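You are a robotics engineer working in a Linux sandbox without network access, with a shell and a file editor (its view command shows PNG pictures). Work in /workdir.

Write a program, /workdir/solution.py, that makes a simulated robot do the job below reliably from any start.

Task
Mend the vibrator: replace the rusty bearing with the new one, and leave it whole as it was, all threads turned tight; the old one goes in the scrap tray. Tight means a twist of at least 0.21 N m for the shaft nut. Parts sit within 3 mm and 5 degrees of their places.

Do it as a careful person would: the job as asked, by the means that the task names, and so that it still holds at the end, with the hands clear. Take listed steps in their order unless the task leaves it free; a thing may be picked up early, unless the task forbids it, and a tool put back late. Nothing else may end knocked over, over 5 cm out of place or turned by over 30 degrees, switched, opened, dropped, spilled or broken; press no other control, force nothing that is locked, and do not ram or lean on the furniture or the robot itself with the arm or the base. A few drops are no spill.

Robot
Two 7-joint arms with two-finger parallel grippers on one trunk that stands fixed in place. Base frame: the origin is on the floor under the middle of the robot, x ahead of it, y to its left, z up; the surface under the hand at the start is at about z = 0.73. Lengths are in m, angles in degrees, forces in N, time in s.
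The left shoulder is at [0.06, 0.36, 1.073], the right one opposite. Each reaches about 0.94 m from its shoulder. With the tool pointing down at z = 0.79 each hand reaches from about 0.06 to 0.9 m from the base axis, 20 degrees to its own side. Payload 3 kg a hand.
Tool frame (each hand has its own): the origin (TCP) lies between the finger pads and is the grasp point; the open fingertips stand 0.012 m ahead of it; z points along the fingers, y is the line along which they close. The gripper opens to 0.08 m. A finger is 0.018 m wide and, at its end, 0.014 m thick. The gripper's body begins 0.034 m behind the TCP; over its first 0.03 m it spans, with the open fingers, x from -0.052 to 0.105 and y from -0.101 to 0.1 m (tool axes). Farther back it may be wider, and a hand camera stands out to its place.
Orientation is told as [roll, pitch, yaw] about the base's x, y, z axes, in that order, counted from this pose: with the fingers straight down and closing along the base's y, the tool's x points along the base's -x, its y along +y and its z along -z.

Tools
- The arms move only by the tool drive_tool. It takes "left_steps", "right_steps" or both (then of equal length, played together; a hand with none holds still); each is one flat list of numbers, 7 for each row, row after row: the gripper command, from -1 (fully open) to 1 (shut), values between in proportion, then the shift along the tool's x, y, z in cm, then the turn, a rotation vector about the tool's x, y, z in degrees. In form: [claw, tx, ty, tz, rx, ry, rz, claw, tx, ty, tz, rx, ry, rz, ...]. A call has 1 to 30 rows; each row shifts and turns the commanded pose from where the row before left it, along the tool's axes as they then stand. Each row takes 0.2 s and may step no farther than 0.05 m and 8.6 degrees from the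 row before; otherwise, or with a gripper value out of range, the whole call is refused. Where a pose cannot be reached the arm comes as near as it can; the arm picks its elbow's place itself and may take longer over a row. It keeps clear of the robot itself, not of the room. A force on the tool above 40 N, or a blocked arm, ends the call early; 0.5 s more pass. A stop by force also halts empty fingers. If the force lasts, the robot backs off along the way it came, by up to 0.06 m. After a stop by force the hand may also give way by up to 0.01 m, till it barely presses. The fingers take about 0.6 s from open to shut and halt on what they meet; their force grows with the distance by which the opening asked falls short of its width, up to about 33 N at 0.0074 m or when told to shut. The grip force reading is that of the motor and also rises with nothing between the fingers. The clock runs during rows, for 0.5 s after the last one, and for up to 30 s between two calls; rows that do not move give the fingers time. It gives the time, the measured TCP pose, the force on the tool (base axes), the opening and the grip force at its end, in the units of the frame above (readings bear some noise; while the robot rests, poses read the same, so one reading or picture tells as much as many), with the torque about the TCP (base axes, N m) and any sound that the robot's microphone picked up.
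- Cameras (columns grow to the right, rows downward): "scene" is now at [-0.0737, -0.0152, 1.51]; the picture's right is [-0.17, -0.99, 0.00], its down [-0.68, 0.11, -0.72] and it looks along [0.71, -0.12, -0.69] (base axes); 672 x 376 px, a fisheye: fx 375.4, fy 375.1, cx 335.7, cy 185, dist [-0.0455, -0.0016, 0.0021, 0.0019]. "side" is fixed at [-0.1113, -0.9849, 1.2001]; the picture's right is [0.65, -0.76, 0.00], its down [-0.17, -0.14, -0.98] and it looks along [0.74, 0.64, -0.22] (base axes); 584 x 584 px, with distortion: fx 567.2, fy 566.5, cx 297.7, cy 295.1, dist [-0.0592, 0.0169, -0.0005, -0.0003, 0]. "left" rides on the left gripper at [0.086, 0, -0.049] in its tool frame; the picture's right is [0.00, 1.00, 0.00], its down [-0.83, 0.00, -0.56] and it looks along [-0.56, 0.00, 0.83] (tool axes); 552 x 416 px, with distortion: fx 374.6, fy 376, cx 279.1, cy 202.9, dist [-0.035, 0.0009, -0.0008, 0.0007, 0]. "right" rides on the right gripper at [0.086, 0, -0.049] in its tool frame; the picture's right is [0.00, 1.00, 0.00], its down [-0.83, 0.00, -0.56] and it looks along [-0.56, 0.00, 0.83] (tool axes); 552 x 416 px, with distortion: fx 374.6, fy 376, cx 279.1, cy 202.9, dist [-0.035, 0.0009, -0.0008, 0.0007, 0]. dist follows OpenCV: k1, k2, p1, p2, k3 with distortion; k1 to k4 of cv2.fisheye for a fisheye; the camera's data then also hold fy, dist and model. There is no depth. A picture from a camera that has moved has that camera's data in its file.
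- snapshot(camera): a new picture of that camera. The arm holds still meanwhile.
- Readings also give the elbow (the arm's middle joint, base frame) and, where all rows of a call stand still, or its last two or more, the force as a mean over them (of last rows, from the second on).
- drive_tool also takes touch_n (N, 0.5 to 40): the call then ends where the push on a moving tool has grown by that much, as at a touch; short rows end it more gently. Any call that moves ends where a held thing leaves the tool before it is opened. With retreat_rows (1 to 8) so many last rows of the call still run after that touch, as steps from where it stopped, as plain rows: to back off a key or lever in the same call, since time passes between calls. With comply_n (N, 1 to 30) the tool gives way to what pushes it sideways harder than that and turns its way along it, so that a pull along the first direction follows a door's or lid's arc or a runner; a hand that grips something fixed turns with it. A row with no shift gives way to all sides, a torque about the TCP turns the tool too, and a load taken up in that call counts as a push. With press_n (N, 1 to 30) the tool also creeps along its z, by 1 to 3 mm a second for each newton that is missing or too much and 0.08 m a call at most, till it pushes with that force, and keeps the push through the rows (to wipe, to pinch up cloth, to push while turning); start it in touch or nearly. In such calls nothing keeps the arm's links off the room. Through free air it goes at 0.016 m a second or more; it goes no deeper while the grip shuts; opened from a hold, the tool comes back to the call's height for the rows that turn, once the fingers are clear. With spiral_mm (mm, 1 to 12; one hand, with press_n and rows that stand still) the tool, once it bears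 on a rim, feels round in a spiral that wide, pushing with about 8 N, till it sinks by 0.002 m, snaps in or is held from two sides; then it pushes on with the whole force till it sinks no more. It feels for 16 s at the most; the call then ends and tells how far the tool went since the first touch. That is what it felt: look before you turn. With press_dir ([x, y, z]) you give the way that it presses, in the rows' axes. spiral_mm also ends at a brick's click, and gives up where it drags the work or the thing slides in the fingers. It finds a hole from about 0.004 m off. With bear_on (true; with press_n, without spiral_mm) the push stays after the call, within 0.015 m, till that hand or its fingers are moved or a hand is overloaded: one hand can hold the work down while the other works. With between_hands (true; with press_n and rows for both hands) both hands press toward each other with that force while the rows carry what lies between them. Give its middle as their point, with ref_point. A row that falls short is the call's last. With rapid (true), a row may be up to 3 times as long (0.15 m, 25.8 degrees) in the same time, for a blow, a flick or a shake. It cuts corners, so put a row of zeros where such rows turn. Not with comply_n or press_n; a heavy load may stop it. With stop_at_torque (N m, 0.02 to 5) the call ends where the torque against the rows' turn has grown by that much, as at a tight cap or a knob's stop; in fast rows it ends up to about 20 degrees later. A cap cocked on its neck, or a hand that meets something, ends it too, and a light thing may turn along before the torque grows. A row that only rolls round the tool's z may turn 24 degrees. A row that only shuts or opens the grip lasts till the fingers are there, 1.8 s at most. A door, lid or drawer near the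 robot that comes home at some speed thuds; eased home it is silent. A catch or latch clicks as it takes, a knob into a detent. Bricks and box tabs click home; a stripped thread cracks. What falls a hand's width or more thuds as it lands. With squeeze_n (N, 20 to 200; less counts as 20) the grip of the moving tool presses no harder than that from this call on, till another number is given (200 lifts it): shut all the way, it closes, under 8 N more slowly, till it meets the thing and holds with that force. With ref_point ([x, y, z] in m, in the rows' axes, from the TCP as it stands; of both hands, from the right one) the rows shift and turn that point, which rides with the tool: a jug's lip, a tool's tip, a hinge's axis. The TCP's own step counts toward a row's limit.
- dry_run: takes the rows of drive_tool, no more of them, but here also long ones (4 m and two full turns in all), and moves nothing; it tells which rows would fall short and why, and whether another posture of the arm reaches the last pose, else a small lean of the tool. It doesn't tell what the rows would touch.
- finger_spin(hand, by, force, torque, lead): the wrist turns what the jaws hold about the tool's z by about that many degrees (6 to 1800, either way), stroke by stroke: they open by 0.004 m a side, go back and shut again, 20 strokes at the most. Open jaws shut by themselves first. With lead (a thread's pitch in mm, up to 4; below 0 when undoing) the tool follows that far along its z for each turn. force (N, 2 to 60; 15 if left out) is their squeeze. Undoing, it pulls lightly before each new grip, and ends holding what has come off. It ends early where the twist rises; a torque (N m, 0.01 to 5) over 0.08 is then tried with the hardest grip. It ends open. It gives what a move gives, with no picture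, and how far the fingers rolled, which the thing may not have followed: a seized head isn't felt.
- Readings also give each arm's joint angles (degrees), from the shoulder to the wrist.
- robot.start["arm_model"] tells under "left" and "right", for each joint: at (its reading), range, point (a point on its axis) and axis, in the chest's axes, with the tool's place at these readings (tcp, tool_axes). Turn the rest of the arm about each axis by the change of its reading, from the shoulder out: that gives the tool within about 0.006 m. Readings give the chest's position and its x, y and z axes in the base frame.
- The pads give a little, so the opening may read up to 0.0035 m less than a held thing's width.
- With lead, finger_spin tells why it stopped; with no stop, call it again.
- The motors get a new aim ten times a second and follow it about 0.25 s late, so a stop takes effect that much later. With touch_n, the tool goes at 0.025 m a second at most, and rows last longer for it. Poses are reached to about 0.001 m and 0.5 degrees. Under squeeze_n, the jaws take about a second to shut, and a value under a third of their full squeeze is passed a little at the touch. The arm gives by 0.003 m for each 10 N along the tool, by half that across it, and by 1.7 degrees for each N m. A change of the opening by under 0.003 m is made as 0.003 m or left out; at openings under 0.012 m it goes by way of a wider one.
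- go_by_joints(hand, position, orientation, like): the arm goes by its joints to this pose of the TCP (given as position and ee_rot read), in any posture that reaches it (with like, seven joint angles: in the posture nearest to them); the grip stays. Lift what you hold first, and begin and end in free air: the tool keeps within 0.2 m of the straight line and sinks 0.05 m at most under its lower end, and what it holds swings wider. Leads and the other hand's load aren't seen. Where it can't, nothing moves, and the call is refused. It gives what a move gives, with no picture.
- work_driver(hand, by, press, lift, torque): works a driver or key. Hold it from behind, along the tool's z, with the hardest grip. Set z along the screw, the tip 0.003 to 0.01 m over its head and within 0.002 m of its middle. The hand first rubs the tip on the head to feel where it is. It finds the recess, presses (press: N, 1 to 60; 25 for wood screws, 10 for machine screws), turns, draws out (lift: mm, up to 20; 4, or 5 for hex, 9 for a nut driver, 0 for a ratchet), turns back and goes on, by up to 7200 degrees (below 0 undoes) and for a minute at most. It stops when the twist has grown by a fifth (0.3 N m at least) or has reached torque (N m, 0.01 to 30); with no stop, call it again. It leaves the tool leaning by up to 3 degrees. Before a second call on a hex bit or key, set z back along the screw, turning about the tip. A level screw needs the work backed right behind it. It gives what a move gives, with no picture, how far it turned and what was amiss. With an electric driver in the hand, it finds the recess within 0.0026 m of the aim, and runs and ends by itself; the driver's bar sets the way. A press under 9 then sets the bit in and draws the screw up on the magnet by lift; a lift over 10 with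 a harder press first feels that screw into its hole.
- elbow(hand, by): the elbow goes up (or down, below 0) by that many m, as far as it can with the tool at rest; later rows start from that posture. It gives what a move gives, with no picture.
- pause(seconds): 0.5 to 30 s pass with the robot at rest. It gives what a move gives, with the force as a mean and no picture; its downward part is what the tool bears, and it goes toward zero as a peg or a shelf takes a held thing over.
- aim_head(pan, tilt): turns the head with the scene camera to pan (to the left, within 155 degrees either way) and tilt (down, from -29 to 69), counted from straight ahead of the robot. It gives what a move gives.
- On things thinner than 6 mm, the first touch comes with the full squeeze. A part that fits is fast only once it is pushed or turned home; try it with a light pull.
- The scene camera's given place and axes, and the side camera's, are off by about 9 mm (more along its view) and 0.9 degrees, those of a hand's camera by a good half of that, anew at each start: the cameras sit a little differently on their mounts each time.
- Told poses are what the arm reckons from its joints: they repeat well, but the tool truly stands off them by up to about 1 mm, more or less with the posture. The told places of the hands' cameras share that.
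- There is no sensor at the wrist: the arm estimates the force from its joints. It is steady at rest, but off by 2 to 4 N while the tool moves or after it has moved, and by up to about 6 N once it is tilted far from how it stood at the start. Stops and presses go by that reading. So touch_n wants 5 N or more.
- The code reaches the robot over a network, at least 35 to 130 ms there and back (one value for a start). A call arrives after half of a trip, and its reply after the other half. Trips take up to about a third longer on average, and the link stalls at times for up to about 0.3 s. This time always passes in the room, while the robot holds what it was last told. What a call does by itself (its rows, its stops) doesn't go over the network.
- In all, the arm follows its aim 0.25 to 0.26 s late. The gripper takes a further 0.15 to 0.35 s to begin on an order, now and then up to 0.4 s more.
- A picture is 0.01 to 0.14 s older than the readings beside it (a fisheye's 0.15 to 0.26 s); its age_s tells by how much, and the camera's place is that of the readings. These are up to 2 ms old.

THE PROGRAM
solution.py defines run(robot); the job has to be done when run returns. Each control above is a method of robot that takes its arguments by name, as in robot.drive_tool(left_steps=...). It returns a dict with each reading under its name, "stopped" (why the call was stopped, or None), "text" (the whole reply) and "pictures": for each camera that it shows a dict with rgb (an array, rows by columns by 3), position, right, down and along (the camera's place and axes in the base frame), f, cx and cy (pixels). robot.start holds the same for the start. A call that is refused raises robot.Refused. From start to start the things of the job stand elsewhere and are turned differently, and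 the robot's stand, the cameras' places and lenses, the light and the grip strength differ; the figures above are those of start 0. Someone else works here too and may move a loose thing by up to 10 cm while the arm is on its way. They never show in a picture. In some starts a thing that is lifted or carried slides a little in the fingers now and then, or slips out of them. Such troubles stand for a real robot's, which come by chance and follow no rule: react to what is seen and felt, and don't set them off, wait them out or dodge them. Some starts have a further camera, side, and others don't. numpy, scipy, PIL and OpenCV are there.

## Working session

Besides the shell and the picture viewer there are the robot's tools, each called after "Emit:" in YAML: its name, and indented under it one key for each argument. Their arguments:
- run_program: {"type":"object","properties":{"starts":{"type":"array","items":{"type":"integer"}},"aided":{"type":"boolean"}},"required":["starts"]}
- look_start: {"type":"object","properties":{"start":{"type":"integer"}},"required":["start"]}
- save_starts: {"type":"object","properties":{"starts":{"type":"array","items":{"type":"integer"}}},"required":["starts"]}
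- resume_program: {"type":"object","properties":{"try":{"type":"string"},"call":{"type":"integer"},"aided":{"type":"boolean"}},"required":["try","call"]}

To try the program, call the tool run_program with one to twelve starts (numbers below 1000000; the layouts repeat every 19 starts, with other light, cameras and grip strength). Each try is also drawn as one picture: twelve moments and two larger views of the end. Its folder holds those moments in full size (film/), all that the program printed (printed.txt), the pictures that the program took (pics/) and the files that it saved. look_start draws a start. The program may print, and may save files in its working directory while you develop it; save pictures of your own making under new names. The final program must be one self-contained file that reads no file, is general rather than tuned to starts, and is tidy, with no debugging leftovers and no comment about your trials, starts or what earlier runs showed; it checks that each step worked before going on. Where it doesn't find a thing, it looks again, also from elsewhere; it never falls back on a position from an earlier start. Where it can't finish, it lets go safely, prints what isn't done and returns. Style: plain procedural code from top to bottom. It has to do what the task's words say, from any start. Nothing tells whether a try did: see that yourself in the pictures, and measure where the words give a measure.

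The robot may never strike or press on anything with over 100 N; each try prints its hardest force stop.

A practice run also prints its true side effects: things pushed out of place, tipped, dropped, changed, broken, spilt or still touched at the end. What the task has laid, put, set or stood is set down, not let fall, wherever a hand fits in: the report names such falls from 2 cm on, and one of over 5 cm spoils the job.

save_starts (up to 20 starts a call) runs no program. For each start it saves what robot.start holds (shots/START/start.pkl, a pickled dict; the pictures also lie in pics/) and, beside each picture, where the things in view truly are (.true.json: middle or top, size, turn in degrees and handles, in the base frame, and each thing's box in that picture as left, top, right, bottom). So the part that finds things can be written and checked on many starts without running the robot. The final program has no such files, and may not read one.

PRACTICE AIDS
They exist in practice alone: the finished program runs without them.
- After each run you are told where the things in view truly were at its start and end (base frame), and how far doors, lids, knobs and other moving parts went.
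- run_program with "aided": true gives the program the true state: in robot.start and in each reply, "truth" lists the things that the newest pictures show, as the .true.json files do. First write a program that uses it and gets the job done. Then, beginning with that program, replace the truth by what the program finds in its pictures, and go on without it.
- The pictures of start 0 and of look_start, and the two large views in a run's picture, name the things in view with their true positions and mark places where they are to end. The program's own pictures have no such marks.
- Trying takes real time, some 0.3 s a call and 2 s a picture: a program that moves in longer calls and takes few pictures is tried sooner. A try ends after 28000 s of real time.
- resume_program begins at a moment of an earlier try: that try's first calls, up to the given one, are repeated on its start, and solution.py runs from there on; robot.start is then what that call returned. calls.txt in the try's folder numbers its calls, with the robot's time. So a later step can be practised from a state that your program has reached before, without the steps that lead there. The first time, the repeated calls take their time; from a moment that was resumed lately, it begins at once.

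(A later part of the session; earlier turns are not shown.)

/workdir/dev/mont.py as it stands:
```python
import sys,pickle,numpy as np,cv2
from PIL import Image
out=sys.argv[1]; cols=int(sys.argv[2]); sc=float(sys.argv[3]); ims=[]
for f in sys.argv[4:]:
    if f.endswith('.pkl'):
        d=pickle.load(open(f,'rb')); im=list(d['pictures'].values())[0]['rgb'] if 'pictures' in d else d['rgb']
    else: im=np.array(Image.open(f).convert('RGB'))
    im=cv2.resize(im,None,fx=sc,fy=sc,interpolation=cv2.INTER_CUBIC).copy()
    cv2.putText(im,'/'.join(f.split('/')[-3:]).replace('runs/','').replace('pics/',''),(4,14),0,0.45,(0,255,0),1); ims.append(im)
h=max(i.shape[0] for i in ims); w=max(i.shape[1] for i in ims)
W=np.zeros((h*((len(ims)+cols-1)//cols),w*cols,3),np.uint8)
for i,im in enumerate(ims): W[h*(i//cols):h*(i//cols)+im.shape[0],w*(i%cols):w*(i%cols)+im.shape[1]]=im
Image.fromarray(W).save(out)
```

```bash
cd /workdir; cat runs/004_start0/printed.txt | cut -c1-200 | grep -v ' T '; cd runs/004_start0;  python ../../dev/mont.py /tmp/a.png 3 1.0 g?.pkl p?.pkl; python ../../dev/mont.py /tmp/b.png 3 1.2 s?.pkl h?.pkl
```

```text
[231.6] yaw right p=[0.73, -0.1492, 0.9412] e=[0.2, 0.0, 1.4] F=[0.8, -0.8, -1.2] M=[0.14, -0.13, -0.02] o=0.0292 g=32.7 stop=None
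[232.5] go right p=[0.7297, -0.1496, 0.9601] e=[0.2, 0.0, 0.3] F=[-0.4, -0.1, -1.3] M=[0.17, -0.16, -0.01] o=0.0292 g=32.9 stop=None
[234.5] go right p=[0.5999, -0.3, 0.9596] e=[0.1, 0.1, -0.1] F=[-0.8, 0.2, -0.7] M=[0.08, -0.33, 0.05] o=0.0292 g=32.4 stop=None
[236.3] go right p=[0.6004, -0.3004, 0.7608] e=[0.1, 0.0, -0.1] F=[0.6, 0.3, -2.7] M=[-0.11, 0.07, -0.06] o=0.0292 g=32.7 stop=None
[238.2] go right p=[0.6, -0.3005, 0.7464] e=[0.1, 0.0, -0.1] F=[0.2, -0.1, 1.0] M=[-0.01, -0.03, 0.08] o=0.0292 g=33.0 stop=stopped in row 7 (right hand): the force on the tool changed by as much as w
[240.1] grip right p=[0.6, -0.3005, 0.7464] e=[0.1, 0.0, -0.1] F=[0.1, -0.2, 1.4] M=[-0.01, -0.04, 0.06] o=0.0603 g=0.1 stop=None
[241.2] go right p=[0.6002, -0.2993, 0.8203] e=[0.1, 0.0, -0.1] F=[0.1, 0.0, 0.2] M=[0.02, 0.09, 0.04] o=0.0603 g=0.0 stop=None
snap p0 right
[242.9] go right p=[0.6001, -0.2986, 0.9602] e=[0.1, 0.0, -0.1] F=[-0.2, 1.5, -1.0] M=[-0.15, 0.04, 0.03] o=0.0603 g=0.0 stop=None
[246.1] go right p=[0.7178, -0.149, 0.9595] e=[0.1, 0.4, 90.1] F=[-0.3, -0.5, -0.9] M=[0.16, -0.05, 0.06] o=0.0752 g=0.1 stop=None
[248.7] go right p=[0.7181, -0.1496, 0.8741] e=[0.1, 0.4, 90.0] F=[0.0, 1.0, -2.3] M=[-0.04, -0.04, 0.1] o=0.0752 g=0.0 stop=None
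snap g0 right
[250.6] grip right p=[0.7181, -0.1496, 0.8742] e=[0.1, 0.3, 90.0] F=[0.0, 1.0, -2.3] M=[-0.05, -0.05, 0.12] o=0.0524 g=33.2 stop=None
snap g1 right
[253.9] go right p=[0.7178, -0.149, 0.9201] e=[0.1, 0.3, 90.0] F=[0.5, -1.0, -4.7] M=[0.01, 0.0, -0.03] o=0.0524 g=32.9 stop=None
snap g2 right
[256.2] go right p=[0.5004, -0.2497, 0.9601] e=[0.1, 0.4, 90.0] F=[0.2, 0.4, -2.3] M=[0.12, 0.15, 0.05] o=0.0524 g=32.7 stop=None
[258.2] go right p=[0.501, -0.2502, 0.7589] e=[0.1, 0.4, 90.0] F=[-1.8, 0.8, -5.0] M=[-0.25, -0.28, 0.03] o=0.0524 g=33.5 stop=None
[260.3] go right p=[0.5014, -0.2507, 0.7428] e=[0.1, 0.4, 90.0] F=[-1.8, 0.2, -3.7] M=[0.02, -0.29, -0.03] o=0.0524 g=33.1 stop=stopped in row 8 (right hand): the force on the tool changed by as much 
[262.5] grip right p=[0.5014, -0.2507, 0.7429] e=[0.1, 0.4, 90.0] F=[-1.8, 0.4, -1.3] M=[0.01, -0.29, -0.03] o=0.0745 g=0.0 stop=None
[263.7] go right p=[0.4987, -0.2498, 0.8205] e=[0.0, 0.3, 90.1] F=[-1.3, 0.4, -0.6] M=[-0.02, -0.3, -0.02] o=0.0745 g=0.0 stop=None
snap p1 right
[265.4] go right p=[0.4979, -0.2502, 0.9602] e=[0.0, 0.3, 90.1] F=[0.4, -0.1, 0.0] M=[0.08, 0.0, -0.04] o=0.0745 g=0.1 stop=None
[267.4] go right p=[0.7156, -0.1491, 0.961] e=[-0.1, 0.0, 90.0] F=[-1.4, -0.7, 0.0] M=[-0.05, -0.16, 0.11] o=0.0745 g=0.1 stop=None
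[274.0] go right p=[0.7165, -0.1491, 0.8714] e=[-0.2, -0.3, 90.0] F=[0.2, -0.4, 1.3] M=[0.1, -0.05, 0.14] o=0.0745 g=0.0 stop=None
[275.4] go right p=[0.7165, -0.1494, 0.8619] e=[-0.2, -0.3, 90.0] F=[0.0, -1.3, 0.6] M=[0.16, -0.07, 0.17] o=0.0745 g=0.1 stop=None
snap g3 right
[277.2] grip right p=[0.718, -0.15, 0.8618] e=[-0.3, -0.3, 90.2] F=[5.4, -2.7, -0.6] M=[0.11, -0.13, 0.04] o=0.0524 g=33.4 stop=None
[281.1] go right p=[0.7159, -0.1493, 0.919] e=[-0.2, -0.3, 90.2] F=[0.6, 0.4, -3.9] M=[-0.05, 0.09, -0.04] o=0.0524 g=33.0 stop=None
snap g4 right
[283.9] go right p=[0.3989, -0.2501, 0.9567] e=[-0.2, -0.3, 90.2] F=[-0.9, -0.9, -2.6] M=[0.28, -0.11, 0.04] o=0.0524 g=32.9 stop=None
[285.9] go right p=[0.3988, -0.2499, 0.7564] e=[-0.2, -0.3, 90.3] F=[0.6, -0.3, -1.9] M=[0.2, -0.14, 0.18] o=0.0524 g=32.3 stop=None
[287.8] go right p=[0.3994, -0.2497, 0.743] e=[-0.3, -0.3, 90.2] F=[-1.1, -0.1, -3.0] M=[-0.01, -0.15, 0.06] o=0.0524 g=32.5 stop=stopped in row 7 (right hand): the force on the tool changed by as muc
[289.6] grip right p=[0.3995, -0.2497, 0.743] e=[-0.2, -0.3, 90.2] F=[-1.2, 0.8, -0.9] M=[-0.18, -0.14, 0.06] o=0.0745 g=0.0 stop=None
[290.9] go right p=[0.3998, -0.2493, 0.8202] e=[-0.2, -0.3, 90.3] F=[0.2, -0.4, -1.0] M=[0.14, 0.05, -0.02] o=0.0745 g=0.1 stop=None
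snap p2 right
[292.6] go right p=[0.3998, -0.2491, 0.9606] e=[-0.3, -0.3, 90.2] F=[-1.1, 1.0, -2.5] M=[0.02, -0.09, 0.0] o=0.0745 g=0.0 stop=None
[295.8] go right p=[0.7302, -0.1495, 0.9589] e=[-0.3, 0.1, -0.1] F=[-1.1, -1.5, -0.2] M=[0.25, -0.05, 0.05] o=0.0596 g=0.2 stop=None
[297.1] go right p=[0.7304, -0.1496, 0.8992] e=[-0.3, 0.0, 0.0] F=[-1.4, -0.4, 0.2] M=[0.15, -0.19, 0.01] o=0.0596 g=0.1 stop=None
[301.0] palm right p=[0.7304, -0.1496, 0.8569] e=[-0.2, -0.2, 0.0] F=[0.6, -0.3, 0.3] M=[0.05, 0.04, -0.05] o=0.0596 g=0.1 stop=stopped in row 17 (right hand): the force on the tool changed by as much
snap g5 right
[302.5] go right p=[0.7304, -0.1502, 0.9606] e=[-0.1, 0.2, 0.0] F=[-1.0, 0.7, -1.7] M=[0.01, -0.21, -0.05] o=0.0596 g=0.0 stop=None
[303.5] go right p=[0.7155, -0.1501, 0.9552] e=[-0.1, 0.3, 0.0] F=[-2.1, 1.1, 0.9] M=[-0.02, -0.25, 0.1] o=0.0596 g=0.0 stop=None
snap s0 right
[305.4] go right p=[0.6421, -0.1503, 0.9362] e=[0.5, -34.8, -0.3] F=[-0.2, -1.5, -2.2] M=[0.25, -0.17, 0.24] o=0.0596 g=0.1 stop=None
snap s1 right
[308.7] go right p=[0.7293, -0.2383, 0.9355] e=[0.7, -35.4, 89.6] F=[-1.0, 1.3, -0.2] M=[-0.09, -0.03, -0.12] o=0.0596 g=0.0 stop=None
snap s2 right
[312.4] go right p=[0.758, -0.1583, 0.9326] e=[4.4, 20.5, 9.1] F=[-0.2, 2.4, -0.8] M=[-0.4, -0.15, 0.21] o=0.0596 g=0.1 stop=None
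    > right hand out of reach, approached as far as the arm can: row 14 (row 14: the arm is stretched; short by 0.007 m and 7.0 degrees)
snap s3 right
[315.2] go right p=[0.5438, -0.191, 0.9835] e=[4.2, -4.6, 7.4] F=[0.7, 0.0, -1.4] M=[0.05, 0.1, 0.02] o=0.0596 g=0.1 stop=None
[316.8] go left p=[0.5496, 0.2494, 1.1197] e=[0.0, 0.1, 0.0] F=[-2.2, 0.4, -0.5] M=[-0.01, -0.31, 0.06] o=0.08 g=0.0 stop=None
every row is in reach
[320.3] go left p=[0.5501, 0.0414, 1.0839] e=[0.1, -56.0, -90.1] F=[-2.4, -0.4, 1.0] M=[0.24, -0.36, 0.28] o=0.08 g=0.0 stop=None
snap h0 left
[322.3] go right p=[0.5439, -0.1909, 0.9836] e=[-0.1, -6.4, 52.5] F=[0.5, -0.3, -0.8] M=[0.16, -0.07, 0.1] o=0.0596 g=0.1 stop=None
snap h1 left
[324.4] go right p=[0.5439, -0.1915, 0.9837] e=[-4.1, -4.2, 97.6] F=[0.3, -0.1, 0.2] M=[0.07, -0.01, 0.19] o=0.0596 g=0.0 stop=None
snap h2 left
```

View /tmp/a.png

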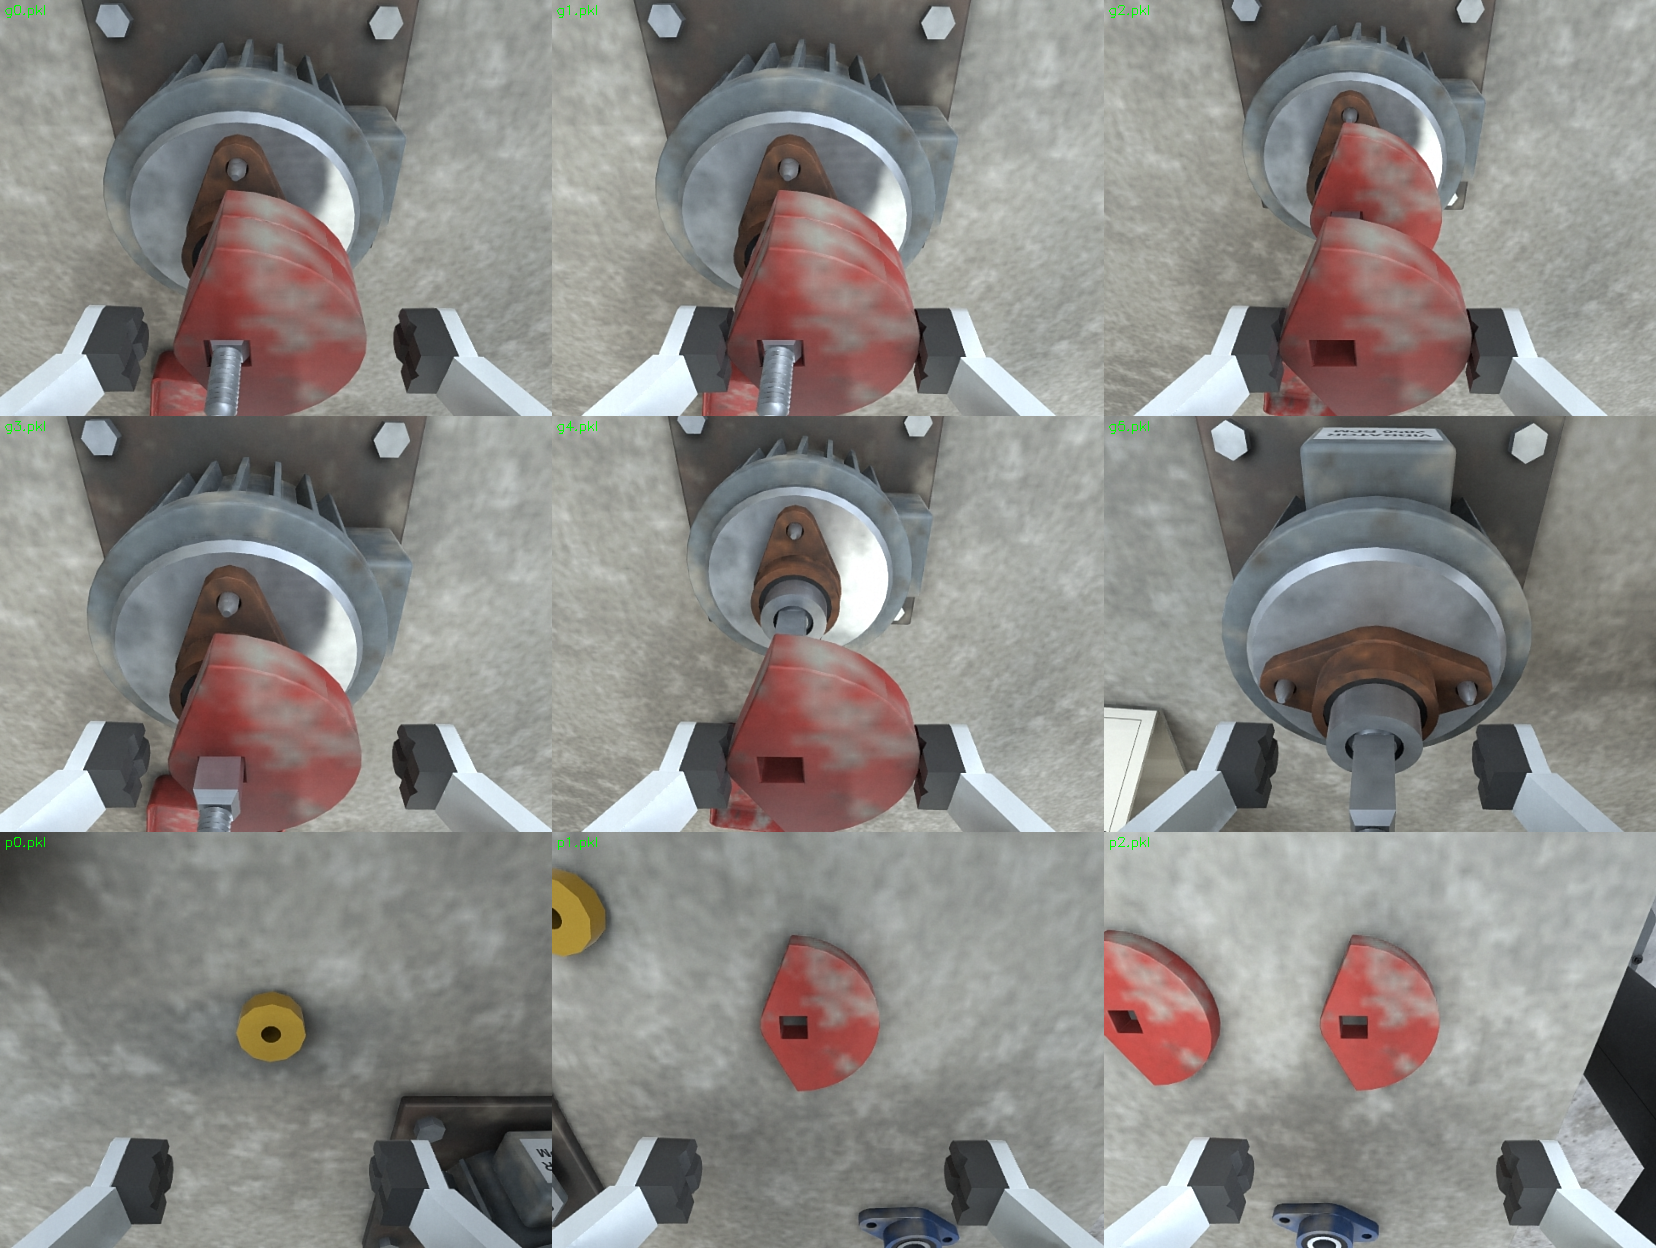

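View /tmp/b.png

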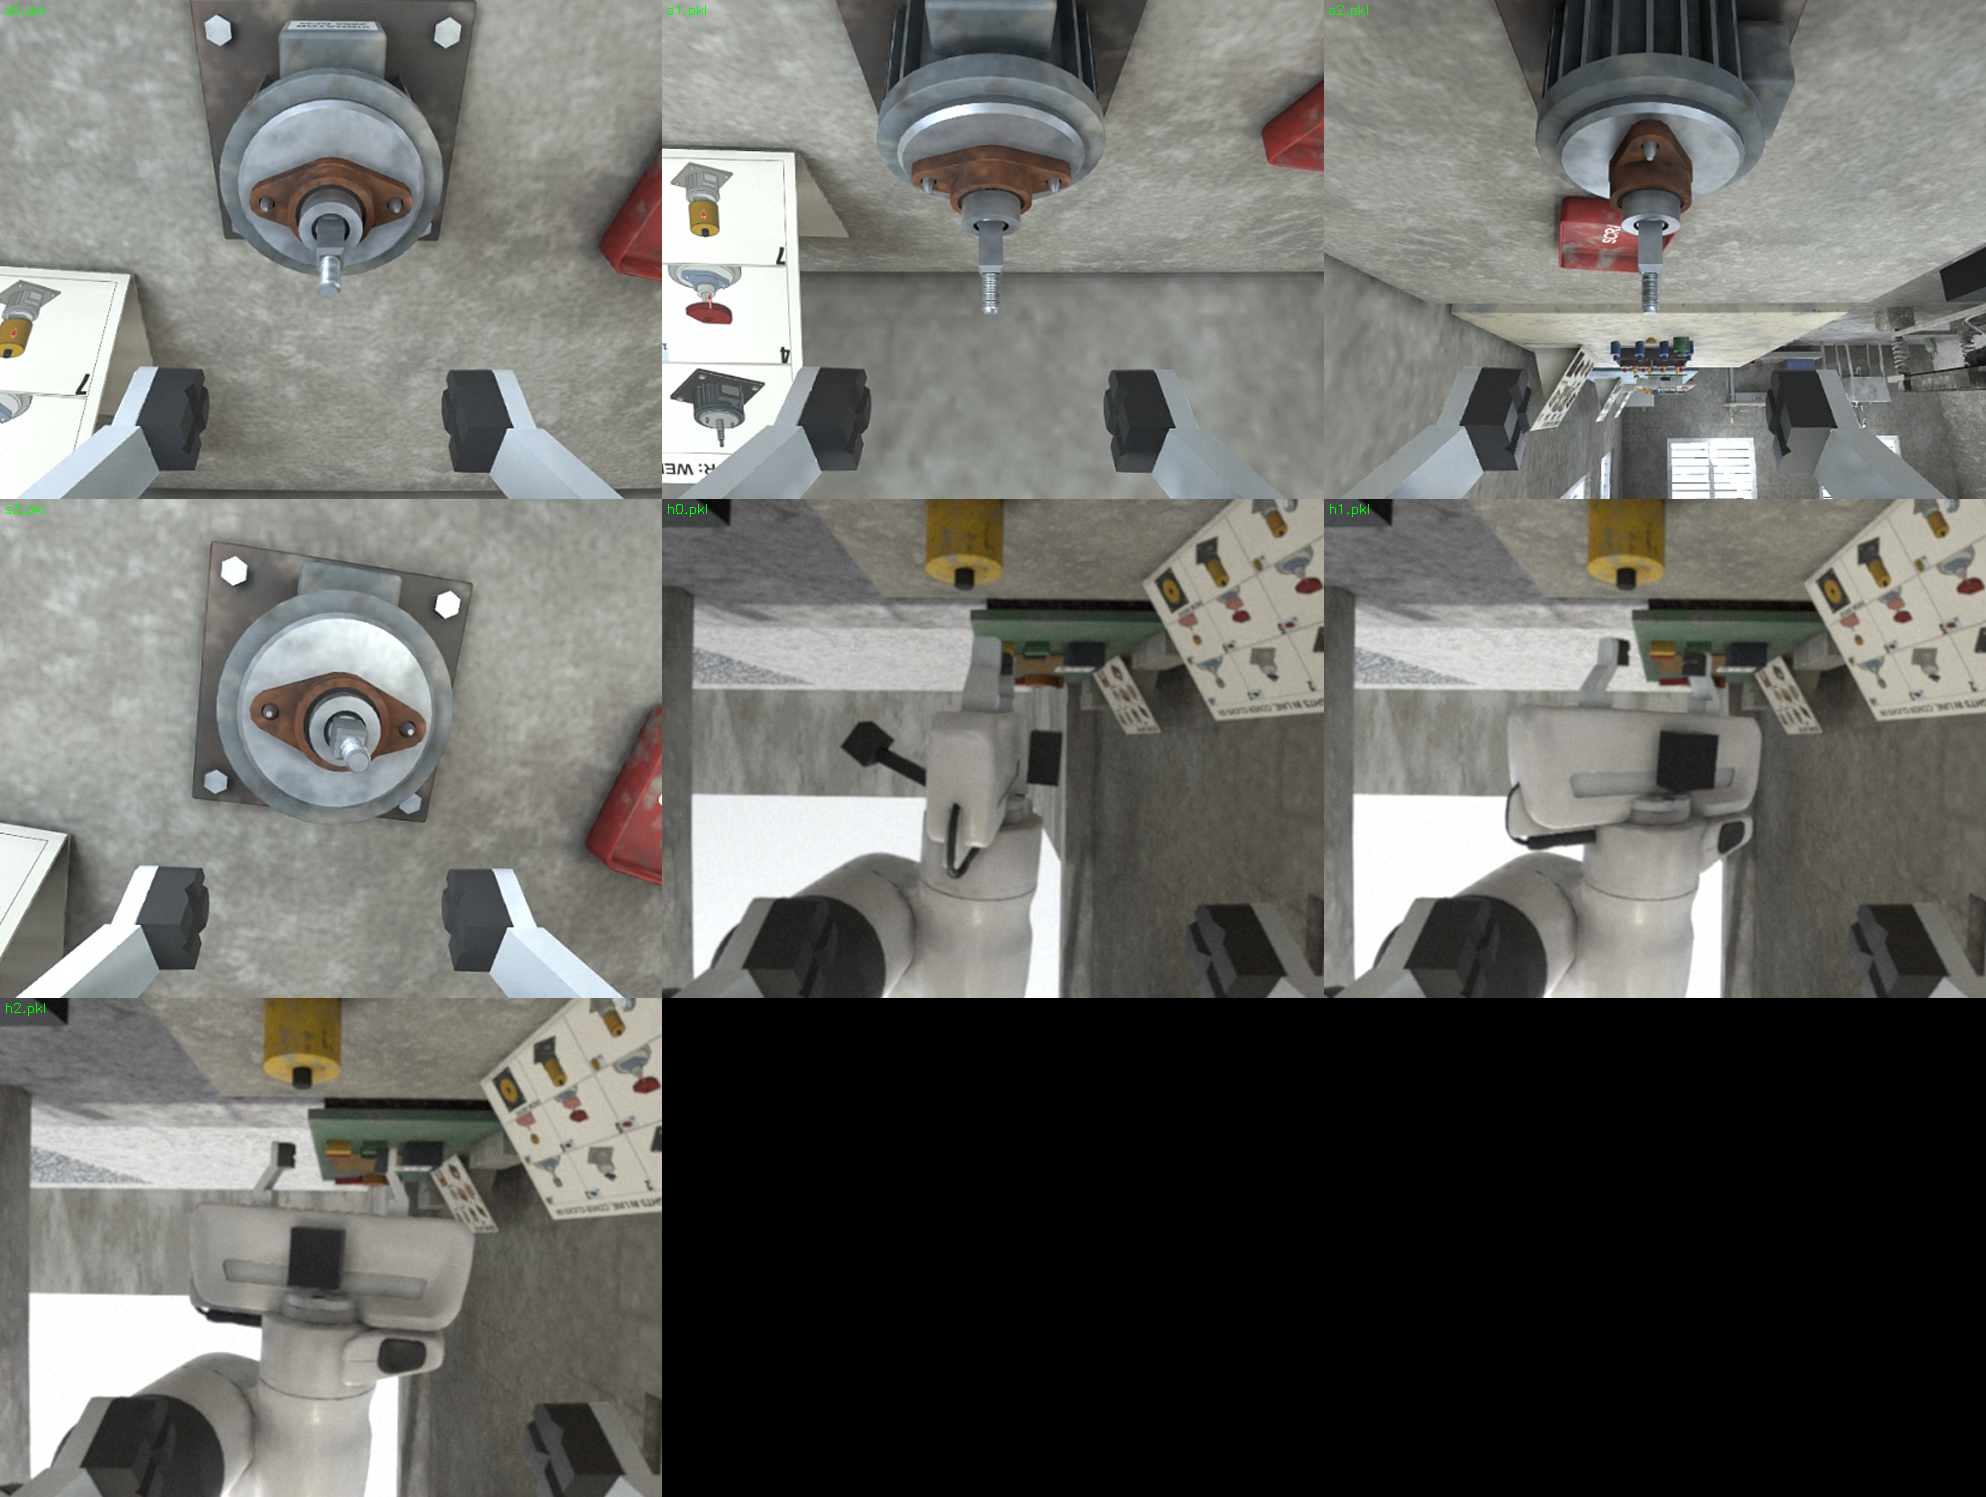

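```bash
cd /workdir/dev; cat > cam.py <<'E'
import numpy as np, cv2, pickle, glob, json
from scipy.spatial.transform import Rotation as Rot
np.set_printoptions(precision=4, suppress=True, linewidth=170)
def load(f, c=None):
    d=pickle.load(open(f,'rb')); p=d['pictures'][c] if c else list(d['pictures'].values())[0]
    p=dict(p); p['reply']=d; return p
def frame(p, x=None):
    R=np.array([p['right'],p['down'],p['along']]).T
    u,_,v=np.linalg.svd(R); R=u@v; t=np.array(p['position'],float)
    if x is not None: t=t+R@x[:3]; R=R@Rot.from_rotvec(x[3:6]).as_matrix()
    return t,R
def K(p): return np.array([[p['f'],0,p['cx']],[0,p['fy'],p['cy']],[0,0,1]])
def proj(p,P,x=None):
    t,R=frame(p,x); q=(np.atleast_2d(P)-t)@R
    a=q[:,0]/q[:,2]; b=q[:,1]/q[:,2]; r2=a*a+b*b; k1,k2,p1,p2,k3=p['dist']
    d=1+k1*r2+k2*r2**2+k3*r2**3
    return np.stack([p['f']*(a*d+2*p1*a*b+p2*(r2+2*a*a))+p['cx'],p['fy']*(b*d+p1*(r2+2*b*b)+2*p2*a*b)+p['cy']],1)
def rays(p,uv,x=None):
    t,R=frame(p,x); n=cv2.undistortPoints(np.array(uv,float).reshape(-1,1,2),K(p),np.array(p['dist'],float)).reshape(-1,2)
    return t,np.c_[n,np.ones(len(n))]@R.T
def onplane(p,uv,z,x=None):
    t,d=rays(p,uv,x); return t+d*((z-t[2])/d[:,2])[:,None]
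E
cat > ba.py <<'E'
from cam import *
from scipy.optimize import least_squares
fs=['../runs/002_start0/'+n+'.pkl' for n in 'a0 a1 v0 v1 v2 v3 v4 v5'.split()]+['../runs/003_start0/'+n+'.pkl' for n in 'n0 n1 n2 n7 w0 w3'.split()]+['../runs/004_start0/'+n+'.pkl' for n in 'g0 g2 g5 p0 p1 p2 s0 s1 s2 s3'.split()]
P=[load(f) for f in fs]
# rectify on the table, match by SIFT
res=0.0007; X0,Y0=0.3,-0.55; N=1100
gx,gy=np.meshgrid(X0+np.arange(N)*res,Y0+np.arange(N)*res); G=np.c_[gx.ravel(),gy.ravel(),np.full(N*N,0.73)]
sift=cv2.SIFT_create(3000,contrastThreshold=0.01); F=[]
for p in P:
    t,R=frame(p); q=(G-t)@R; uv=proj(p,G).astype(np.float32); ok=(q[:,2]>0.02)&(np.hypot(q[:,0],q[:,1])<q[:,2]*1.1)&(uv[:,0]>3)&(uv[:,0]<548)&(uv[:,1]>3)&(uv[:,1]<300)&(np.linalg.norm(q,axis=1)<0.45)
    g=cv2.remap(cv2.cvtColor(p['rgb'],cv2.COLOR_RGB2GRAY),uv[:,0].reshape(N,N),uv[:,1].reshape(N,N),cv2.INTER_CUBIC)
    k,d=sift.detectAndCompute(g,cv2.erode(ok.reshape(N,N).astype(np.uint8),np.ones((15,15))))
    xy=np.array([kk.pt for kk in k]).reshape(-1,2)*res+[X0,Y0]; F.append((xy,d,proj(p,np.c_[xy,np.full(len(xy),0.73)]) if len(xy) else None))
M=[]
for i in range(len(P)):
  for j in range(i):
    if F[i][1] is None or F[j][1] is None or len(F[j][0])<2: continue
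    m=[a for a,b in cv2.BFMatcher().knnMatch(F[i][1],F[j][1],2) if a.distance<0.7*b.distance]
    a=np.array([x.queryIdx for x in m],int); b=np.array([x.trainIdx for x in m],int)
    if len(a)<12: continue
    k=np.linalg.norm(F[i][0][a]-F[j][0][b],axis=1)<0.02; a=a[k]; b=b[k]
    if len(a)<12: continue
    H,inl=cv2.findHomography(F[i][0][a]*1000,F[j][0][b]*1000,cv2.RANSAC,0.8); 
    if H is None or inl.sum()<12: continue
    k=np.where(inl.ravel())[0][:60]; M.append((i,j,F[i][2][a[k]],F[j][2][b[k]]))
print(len(M),sum(len(m[2]) for m in M))
def f(x,per=False):
    r=[]
    for i,j,a,b in M:
        xi=x[:6]+(x[7+6*i:13+6*i] if per else 0); xj=x[:6]+(x[7+6*j:13+6*j] if per else 0)
        r.append((onplane(P[i],a,x[6],xi)-onplane(P[j],b,x[6],xj))[:,:2].ravel()*1000)
    if per: r.append((x[7:].reshape(-1,6)/np.array([5e-4]*3+[1e-3]*3)).ravel())
    return np.concatenate(r)
s=least_squares(f,np.r_[np.zeros(6),0.73],loss='soft_l1',f_scale=0.5,x_scale=1e-3); print(s.x[:3]*1000,np.degrees(s.x[3:6]),s.x[6],np.median(abs(s.fun)),np.std(s.fun))
np.save('x0r.npy',s.x)
s2=least_squares(f,np.r_[s.x,np.zeros(6*len(P))],args=(True,),loss='soft_l1',f_scale=0.5,x_scale=1e-3,max_nfev=8); print(s2.x[:3]*1000,np.degrees(s2.x[3:6]),s2.x[6],np.median(abs(s2.fun)))
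for i,n in enumerate(fs): print(n[-14:],s2.x[7+6*i:10+6*i]*1000,np.degrees(s2.x[10+6*i:13+6*i]),sum(len(m[2]) for m in M if i in m[:2]))
E
time python ba.py
```

```text
212 11498
[  1.3874   1.3003 -12.5828] [-0.2371  0.4101 -0.3904] 0.7301571576055591 0.2673129970102821 0.5199905552940707
[  1.5494   1.4568 -12.4787] [-0.2396  0.4064 -0.4669] 0.730685548691037 0.14656522917971815
_start0/a0.pkl [ 0.118  -0.4261  0.178 ] [ 0.055  -0.0249 -0.0082] 1151
_start0/a1.pkl [-0.3654 -0.0052 -0.2063] [-0.0018  0.004  -0.0109] 1079
_start0/v0.pkl [-0.1587  0.0194  0.0203] [-0.0092 -0.0152  0.0067] 1207
_start0/v1.pkl [ 0.037  -0.1958  0.0562] [-0.0012  0.0022 -0.0264] 1152
_start0/v2.pkl [1.0839 0.2047 0.0313] [-0.0398  0.0681 -0.0353] 1135
_start0/v3.pkl [-0.0192 -0.0027 -0.1773] [ 0.0049  0.0069 -0.0118] 1006
_start0/v4.pkl [ 0.0855 -0.086  -0.0886] [-0.0504 -0.0085 -0.0148] 1133
_start0/v5.pkl [ 0.0277 -0.1145  0.3703] [-0.0055  0.0278 -0.0221] 859
_start0/n0.pkl [-0.0634  0.1437 -0.1148] [ 0.0049 -0.0297 -0.0104] 996
_start0/n1.pkl [-0.1285  0.0276  0.0086] [ 0.0108 -0.0134  0.0236] 941
_start0/n2.pkl [-0.0657  0.0506 -0.0079] [-0.0039  0.0147  0.044 ] 1196
_start0/n7.pkl [ 0.1845 -0.0006  0.1056] [-0.0053 -0.007   0.0341] 1220
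_start0/w0.pkl [ 0.1816  0.0765 -0.0416] [ 0.0245 -0.0073  0.0429] 1167
_start0/w3.pkl [-0.044  -0.0522  0.0013] [ 0.02   -0.0144  0.0171] 1137
_start0/g0.pkl [-0.0555 -0.0401 -0.1645] [0.0319 0.0018 0.0039] 806
_start0/g2.pkl [-0.0315 -0.172  -0.0925] [ 0.0066 -0.0172  0.0011] 1120
_start0/g5.pkl [-0.1663 -0.143  -0.031 ] [-0.0129 -0.0055 -0.0027] 818
_start0/p0.pkl [0.3508 0.1006 0.0385] [-0.0165  0.0065 -0.0422] 324
_start0/p1.pkl [-0.1042  0.3772  0.1377] [-0.0019  0.0002  0.0027] 130
_start0/p2.pkl [-0.1822  0.2655 -0.0084] [-0.0037 -0.0025 -0.0097] 47
_start0/s0.pkl [-0.1301  0.007   0.0237] [-0.011  -0.0112 -0.0003] 1200
_start0/s1.pkl [ 0.1739  0.0492 -0.314 ] [-0.0234  0.0324 -0.0281] 1157
_start0/s2.pkl [ 0.6494 -0.079   0.0589] [0.0035 0.0281 0.0097] 873
_start0/s3.pkl [-0.3637 -0.05    0.2512] [ 0.0258 -0.0101  0.0106] 1142/workdir/dev/ba.py:10: RuntimeWarning: overflow encountered in cast
  t,R=frame(p); q=(G-t)@R; uv=proj(p,G).astype(np.float32); ok=(q[:,2]>0.02)&(np.hypot(q[:,0],q[:,1])<q[:,2]*1.1)&(uv[:,0]>3)&(uv[:,0]<548)&(uv[:,1]>3)&(uv[:,1]<300)&(np.linalg.norm(q,axis=1)<0.45)

real	0m27.871s
user	0m36.990s
sys	0m0.731s
```

```bash
cd /workdir/dev; cat > ortho.py <<'E'
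from cam import *
from PIL import Image
x=np.load('x0r.npy')
def ortho(p,O,U,V,w,h,res=0.0001,x=x,grid=0.005):
    a,b=np.meshgrid(np.arange(w[0],w[1],res),np.arange(h[1],h[0],-res))
    G=np.array(O)+a.reshape(-1,1)*np.array(U)+b.reshape(-1,1)*np.array(V); uv=proj(p,G,x).astype(np.float32)
    im=cv2.remap(p['rgb'],uv[:,0].reshape(a.shape),uv[:,1].reshape(a.shape),cv2.INTER_CUBIC).copy()
    ov=im.copy()
    for g in np.arange(np.ceil(w[0]/grid),w[1]/grid)*grid:
        c=int(round((g-w[0])/res)); cv2.line(ov,(c,0),(c,9999),(0,255,0),1); cv2.putText(im,f'{g*1000:.0f}',(c+1,12),0,0.35,(255,255,0),1)
    for g in np.arange(np.ceil(h[0]/grid),h[1]/grid)*grid:
        c=int(round((h[1]-g)/res)); cv2.line(ov,(0,c),(9999,c),(0,255,0),1); cv2.putText(im,f'{g*1000:.0f}',(0,c-1),0,0.35,(255,255,0),1)
    return cv2.addWeighted(im,0.8,ov,0.2,0)
if __name__=='__main__':
    R='../runs/004_start0/'
    a=ortho(load(R+'s1.pkl'),[0.73,-0.15,0],[0,1,0],[0,0,1],(-0.06,0.06),(0.795,0.9))
    b=ortho(load(R+'s2.pkl'),[0.73,-0.15,0],[1,0,0],[0,0,1],(-0.035,0.035),(0.795,0.9))
    Image.fromarray(np.hstack([a,b])).save('/tmp/a.png')
    a=ortho(load(R+'s3.pkl'),[0.73,-0.15,0.824],[0,1,0],[1,0,0],(-0.06,0.06),(-0.05,0.05))
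    p=load(R+'p1.pkl')
    b=ortho(p,[0.513,-0.251,0.742],[1,0,0],[0,1,0],(-0.05,0.03),(-0.05,0.05))
    Image.fromarray(np.hstack([a,b])).save('/tmp/b.png')
E
python ortho.py
cat > kin.py <<'E'
import numpy as np,pickle
from scipy.spatial.transform import Rotation as Rot
from scipy.optimize import least_squares
st=pickle.load(open('/workdir/shots/0/start.pkl','rb')); AM=st['arm_model']; CH=np.array([0,0,1.073])
R0=np.diag([-1.,1,-1])
def rot(yaw=0,pitch=0): return Rot.from_euler('xyz',[0,pitch,yaw],degrees=True).as_matrix()@R0
def fk(h,q):
    m=AM[h]; R=np.eye(3); t=np.zeros(3); pts=[]
    for i in range(7):
        p=np.array(m['point'][i]); pts.append(R@p+t+CH); Ri=Rot.from_rotvec(np.array(m['axis'][i])*np.radians(q[i]-m['at'][i])).as_matrix()
        t=t+R@(p-Ri@p); R=R@Ri
    return R@np.array(m['tcp'])+t+CH,R@np.array(m['tool_axes']).T,pts
def ik(h,p,R,q0):
    m=AM[h]; lo,hi=np.array(m['range']).T; lo=lo+3; hi=hi-3; lo[3]=28
    def f(q):
        a,b,_=fk(h,q); return np.r_[(a-p)*1000,Rot.from_matrix(R.T@b).as_rotvec()*300,(q-q0)*0.002,q[2]*0.02]
    s=least_squares(f,np.clip(q0,lo+.1,hi-.1),bounds=(lo,hi)); return s.x,np.linalg.norm(s.fun[:6])
if __name__=='__main__':
  for h,ms in (('right',[(0.78,-0.1),(0.73,0),(0.68,-0.2)]),('left',[(0.73,0),(0.68,0.1),(0.78,0.1)])):
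    for m in ms:
      for yaw in ([90,110,125,135,160,180,200,215,225,235,250] if h=='right' else [-90,-125,-135,-180,-215,-225,-235,-250]):
        out=''
        for z in (0.84,0.93):
            q0=np.array(AM[h]['at']); q0[6]+=(-yaw if h=='right' else yaw)
            q,e=ik(h,np.array([*m,z]),rot(yaw,40),q0); out+=f' {np.round(q).astype(int)} {e:.1f} |'
        print(h,m,yaw,out)
E
python kin.py
```

```text
right (0.78, -0.1) 90  [ 38  81 -35  28  -1  91 -64] 15.4 | [ 39  75 -37  28  -1  97 -68] 14.7 |
right (0.78, -0.1) 110  [ 29  63   0  56 -41  73 -64] 0.0 | [ 29  55   0  58 -40  78 -68] 0.0 |
right (0.78, -0.1) 125  [ 27  55   0  72 -48  58 -69] 0.0 | [ 28  47   0  74 -46  62 -74] 0.0 |
right (0.78, -0.1) 135  [ 26  52   0  79 -54  49 -73] 0.0 | [ 26  43   0  81 -49  53 -79] 0.0 |
right (0.78, -0.1) 160  [ 21  48   0  89 -66  27 -82] 0.0 | [ 22  38   0  92 -57  30 -92] 0.0 |
right (0.78, -0.1) 180  [ 17  48   0  90 -73  11 -94] 0.0 | [  18   37   -1   97  -56   13 -111] 0.0 |
right (0.78, -0.1) 200  [  20   48    0  100    3   -8 -183] 0.0 | [  20   37    0  103    2    0 -182] 0.0 |
right (0.78, -0.1) 215  [   1   50   21   99   -3   -4 -203] 0.0 | [   0   39   22  102    4    3 -206] 0.0 |
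right (0.78, -0.1) 225  [ -12   55   33   97  -18    1 -206] 0.0 | [ -16   45   38  100  -14    8 -206] 0.0 |
right (0.78, -0.1) 235  [ -24   65   48   93  -39   12 -206] 0.0 | [ -28   56   54   96  -34   18 -206] 0.0 |
right (0.78, -0.1) 250  [ -39   96   80   87  -80   43 -206] 16.9 | [ -40   96   91   88  -80   54 -206] 6.1 |
right (0.73, 0) 90  [ 46  80 -33  28  -1  94 -57] 26.2 | [ 47  74 -35  28  -1 100 -61] 26.1 |
right (0.73, 0) 110  [ 37  68   0  46 -38  81 -61] 0.0 | [ 38  61   0  48 -38  87 -65] 0.0 |
right (0.73, 0) 125  [ 37  58   0  66 -45  65 -66] 0.0 | [ 37  50   0  68 -43  70 -70] 0.0 |
right (0.73, 0) 135  [ 35  54   0  75 -50  56 -69] 0.0 | [ 36  45   0  77 -47  60 -74] 0.0 |
right (0.73, 0) 160  [ 31  48   0  88 -63  34 -78] 0.0 | [ 32  38   0  91 -56  38 -87] 0.0 |
right (0.73, 0) 180  [ 27  47   0  91 -72  17 -87] 0.0 | [  28   36    0   96  -59   20 -101] 0.0 |
right (0.73, 0) 200  [  23   48   -1   92  -72    1 -106] 0.0 | [  25   37   -1  101  -43    4 -133] 0.0 |
right (0.73, 0) 215  [  18   48    9  100  -20   -7 -173] 0.0 | [  24   37    7  104   19    0 -206] 0.0 |
right (0.73, 0) 225  [   7   50   23  100   -3   -4 -205] 0.0 | [   5   39   25  104    1    3 -206] 0.0 |
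right (0.73, 0) 235  [  -6   56   35   98  -21    2 -206] 0.0 | [ -10   46   41  101  -17    9 -206] 0.0 |
right (0.73, 0) 250  [ -24   76   61   91  -56   23 -206] 0.0 | [ -27   67   66   94  -49   28 -206] 0.0 |
right (0.68, -0.2) 90  [ 24  43   0  91 -39  70 -45] 0.0 | [ 24  35   0  91 -37  76 -49] 0.0 |
right (0.68, -0.2) 110  [ 23  38   0 102 -51  56 -51] 0.0 | [ 24  28   0 103 -47  61 -58] 0.0 |
right (0.68, -0.2) 125  [ 21  34   0 109 -61  45 -55] 0.0 | [ 22  24   0 111 -55  50 -64] 0.0 |
right (0.68, -0.2) 135  [ 20  33   0 112 -69  38 -57] 0.0 | [ 20  22   0 115 -61  42 -68] 0.0 |
right (0.68, -0.2) 160  [ 14  31   0 115 -93  21 -60] 0.0 | [ 14  20   0 120 -77  22 -77] 0.0 |
right (0.68, -0.2) 180  [   8   33    1  111 -119    8  -54] 0.0 | [  8  21   0 119 -90   5 -84] 0.0 |
right (0.68, -0.2) 200  [  10   35    1  127  -15  -23 -174] 0.0 | [   5   22    2  129  -36  -13 -155] 0.0 |
right (0.68, -0.2) 215  [   0   39    2  117  -63  -23 -146] 0.0 | [ -33   30   40  127  -40   -6 -177] 0.0 |
right (0.68, -0.2) 225  [ -32   46   37  121  -52   -8 -182] 0.0 | [ -44   36   54  128  -23    0 -206] 0.0 |
right (0.68, -0.2) 235  [ -44   54   50  121  -44    2 -206] 0.0 | [ -54   49   64  124  -40   11 -206] 0.0 |
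right (0.68, -0.2) 250  [ -64   96   78  113  -84   44 -206] 7.3 | [ -65   92   87  115  -77   50 -206] 0.0 |
left (0.73, 0) -90  [ 46  81 -33  28   0  94 -58] 26.1 | [ 47  74 -35  28   0 100 -61] 26.0 |
left (0.73, 0) -125  [ 37  58   0  66 -45  65 -66] 0.0 | [ 37  50   0  68 -43  70 -70] 0.0 |
left (0.73, 0) -135  [ 36  54   0  75 -50  56 -69] 0.0 | [ 36  45   0  77 -47  60 -74] 0.0 |
left (0.73, 0) -180  [ 27  47   0  91 -72  17 -87] 0.0 | [  28   36    0   96  -59   20 -101] 0.0 |
left (0.73, 0) -215  [  17   48    8  100  -22   -7 -172] 0.0 | [  24   37    7  104   19    0 -206] 0.0 |
left (0.73, 0) -225  [   6   50   23  100   -6   -4 -203] 0.0 | [   5   39   25  104    1    3 -206] 0.0 |
left (0.73, 0) -235  [  -6   56   35   98  -21    2 -206] 0.0 | [ -10   46   41  101  -17    9 -206] 0.0 |
left (0.73, 0) -250  [ -24   76   61   91  -56   23 -206] 0.0 | [ -27   67   66   94  -49   28 -206] 0.0 |
left (0.68, 0.1) -90  [ 32  52   0  75 -34  79 -44] 0.0 | [ 32  44   0  75 -33  86 -48] 0.0 |
left (0.68, 0.1) -125  [ 31  40   0  98 -53  53 -57] 0.0 | [ 31  31   0  99 -49  58 -64] 0.0 |
left (0.68, 0.1) -135  [ 29  38   0 102 -60  45 -60] 0.0 | [ 30  28   0 104 -54  50 -68] 0.0 |
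left (0.68, 0.1) -180  [ 19  36   0 108 -99  13 -66] 0.0 | [ 19  24   0 115 -78  13 -87] 0.0 |
left (0.68, 0.1) -215  [  12   39    2  117  -43  -19 -156] 0.0 | [  -6   29   23  122  -35   -7 -168] 0.0 |
left (0.68, 0.1) -225  [ -10   44   23  112  -63  -11 -157] 0.0 | [ -21   33   42  123  -15   -3 -201] 0.0 |
left (0.68, 0.1) -235  [ -24   50   41  117  -31   -4 -205] 0.0 | [ -33   41   53  120  -26    4 -206] 0.0 |
left (0.68, 0.1) -250  [ -43   72   62  110  -61   20 -206] 0.0 | [ -48   66   72  113  -55   27 -206] 0.0 |
left (0.78, 0.1) -90  [ 38  81 -35  28  -1  91 -64] 15.3 | [ 39  75 -37  28  -1  97 -68] 14.6 |
left (0.78, 0.1) -125  [ 27  55   0  72 -48  58 -69] 0.0 | [ 28  47   0  74 -46  62 -74] 0.0 |
left (0.78, 0.1) -135  [ 26  52   0  79 -53  49 -73] 0.0 | [ 26  43   0  81 -49  53 -79] 0.0 |
left (0.78, 0.1) -180  [ 17  48  -1  90 -73  11 -94] 0.0 | [  18   37   -1   97  -56   13 -111] 0.0 |
left (0.78, 0.1) -215  [   0   51   21   99   -6   -4 -200] 0.0 | [   0   39   22  102    4    3 -206] 0.0 |
left (0.78, 0.1) -225  [ -12   55   33   97  -18    1 -206] 0.0 | [ -16   45   38  100  -14    8 -206] 0.0 |
left (0.78, 0.1) -235  [ -24   65   48   93  -39   12 -206] 0.0 | [ -28   56   54   96  -34   18 -206] 0.0 |
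left (0.78, 0.1) -250  [ -39   96   80   87  -80   43 -206] 17.0 | [ -40   96   91   88  -80   54 -206] 6.2 |
```

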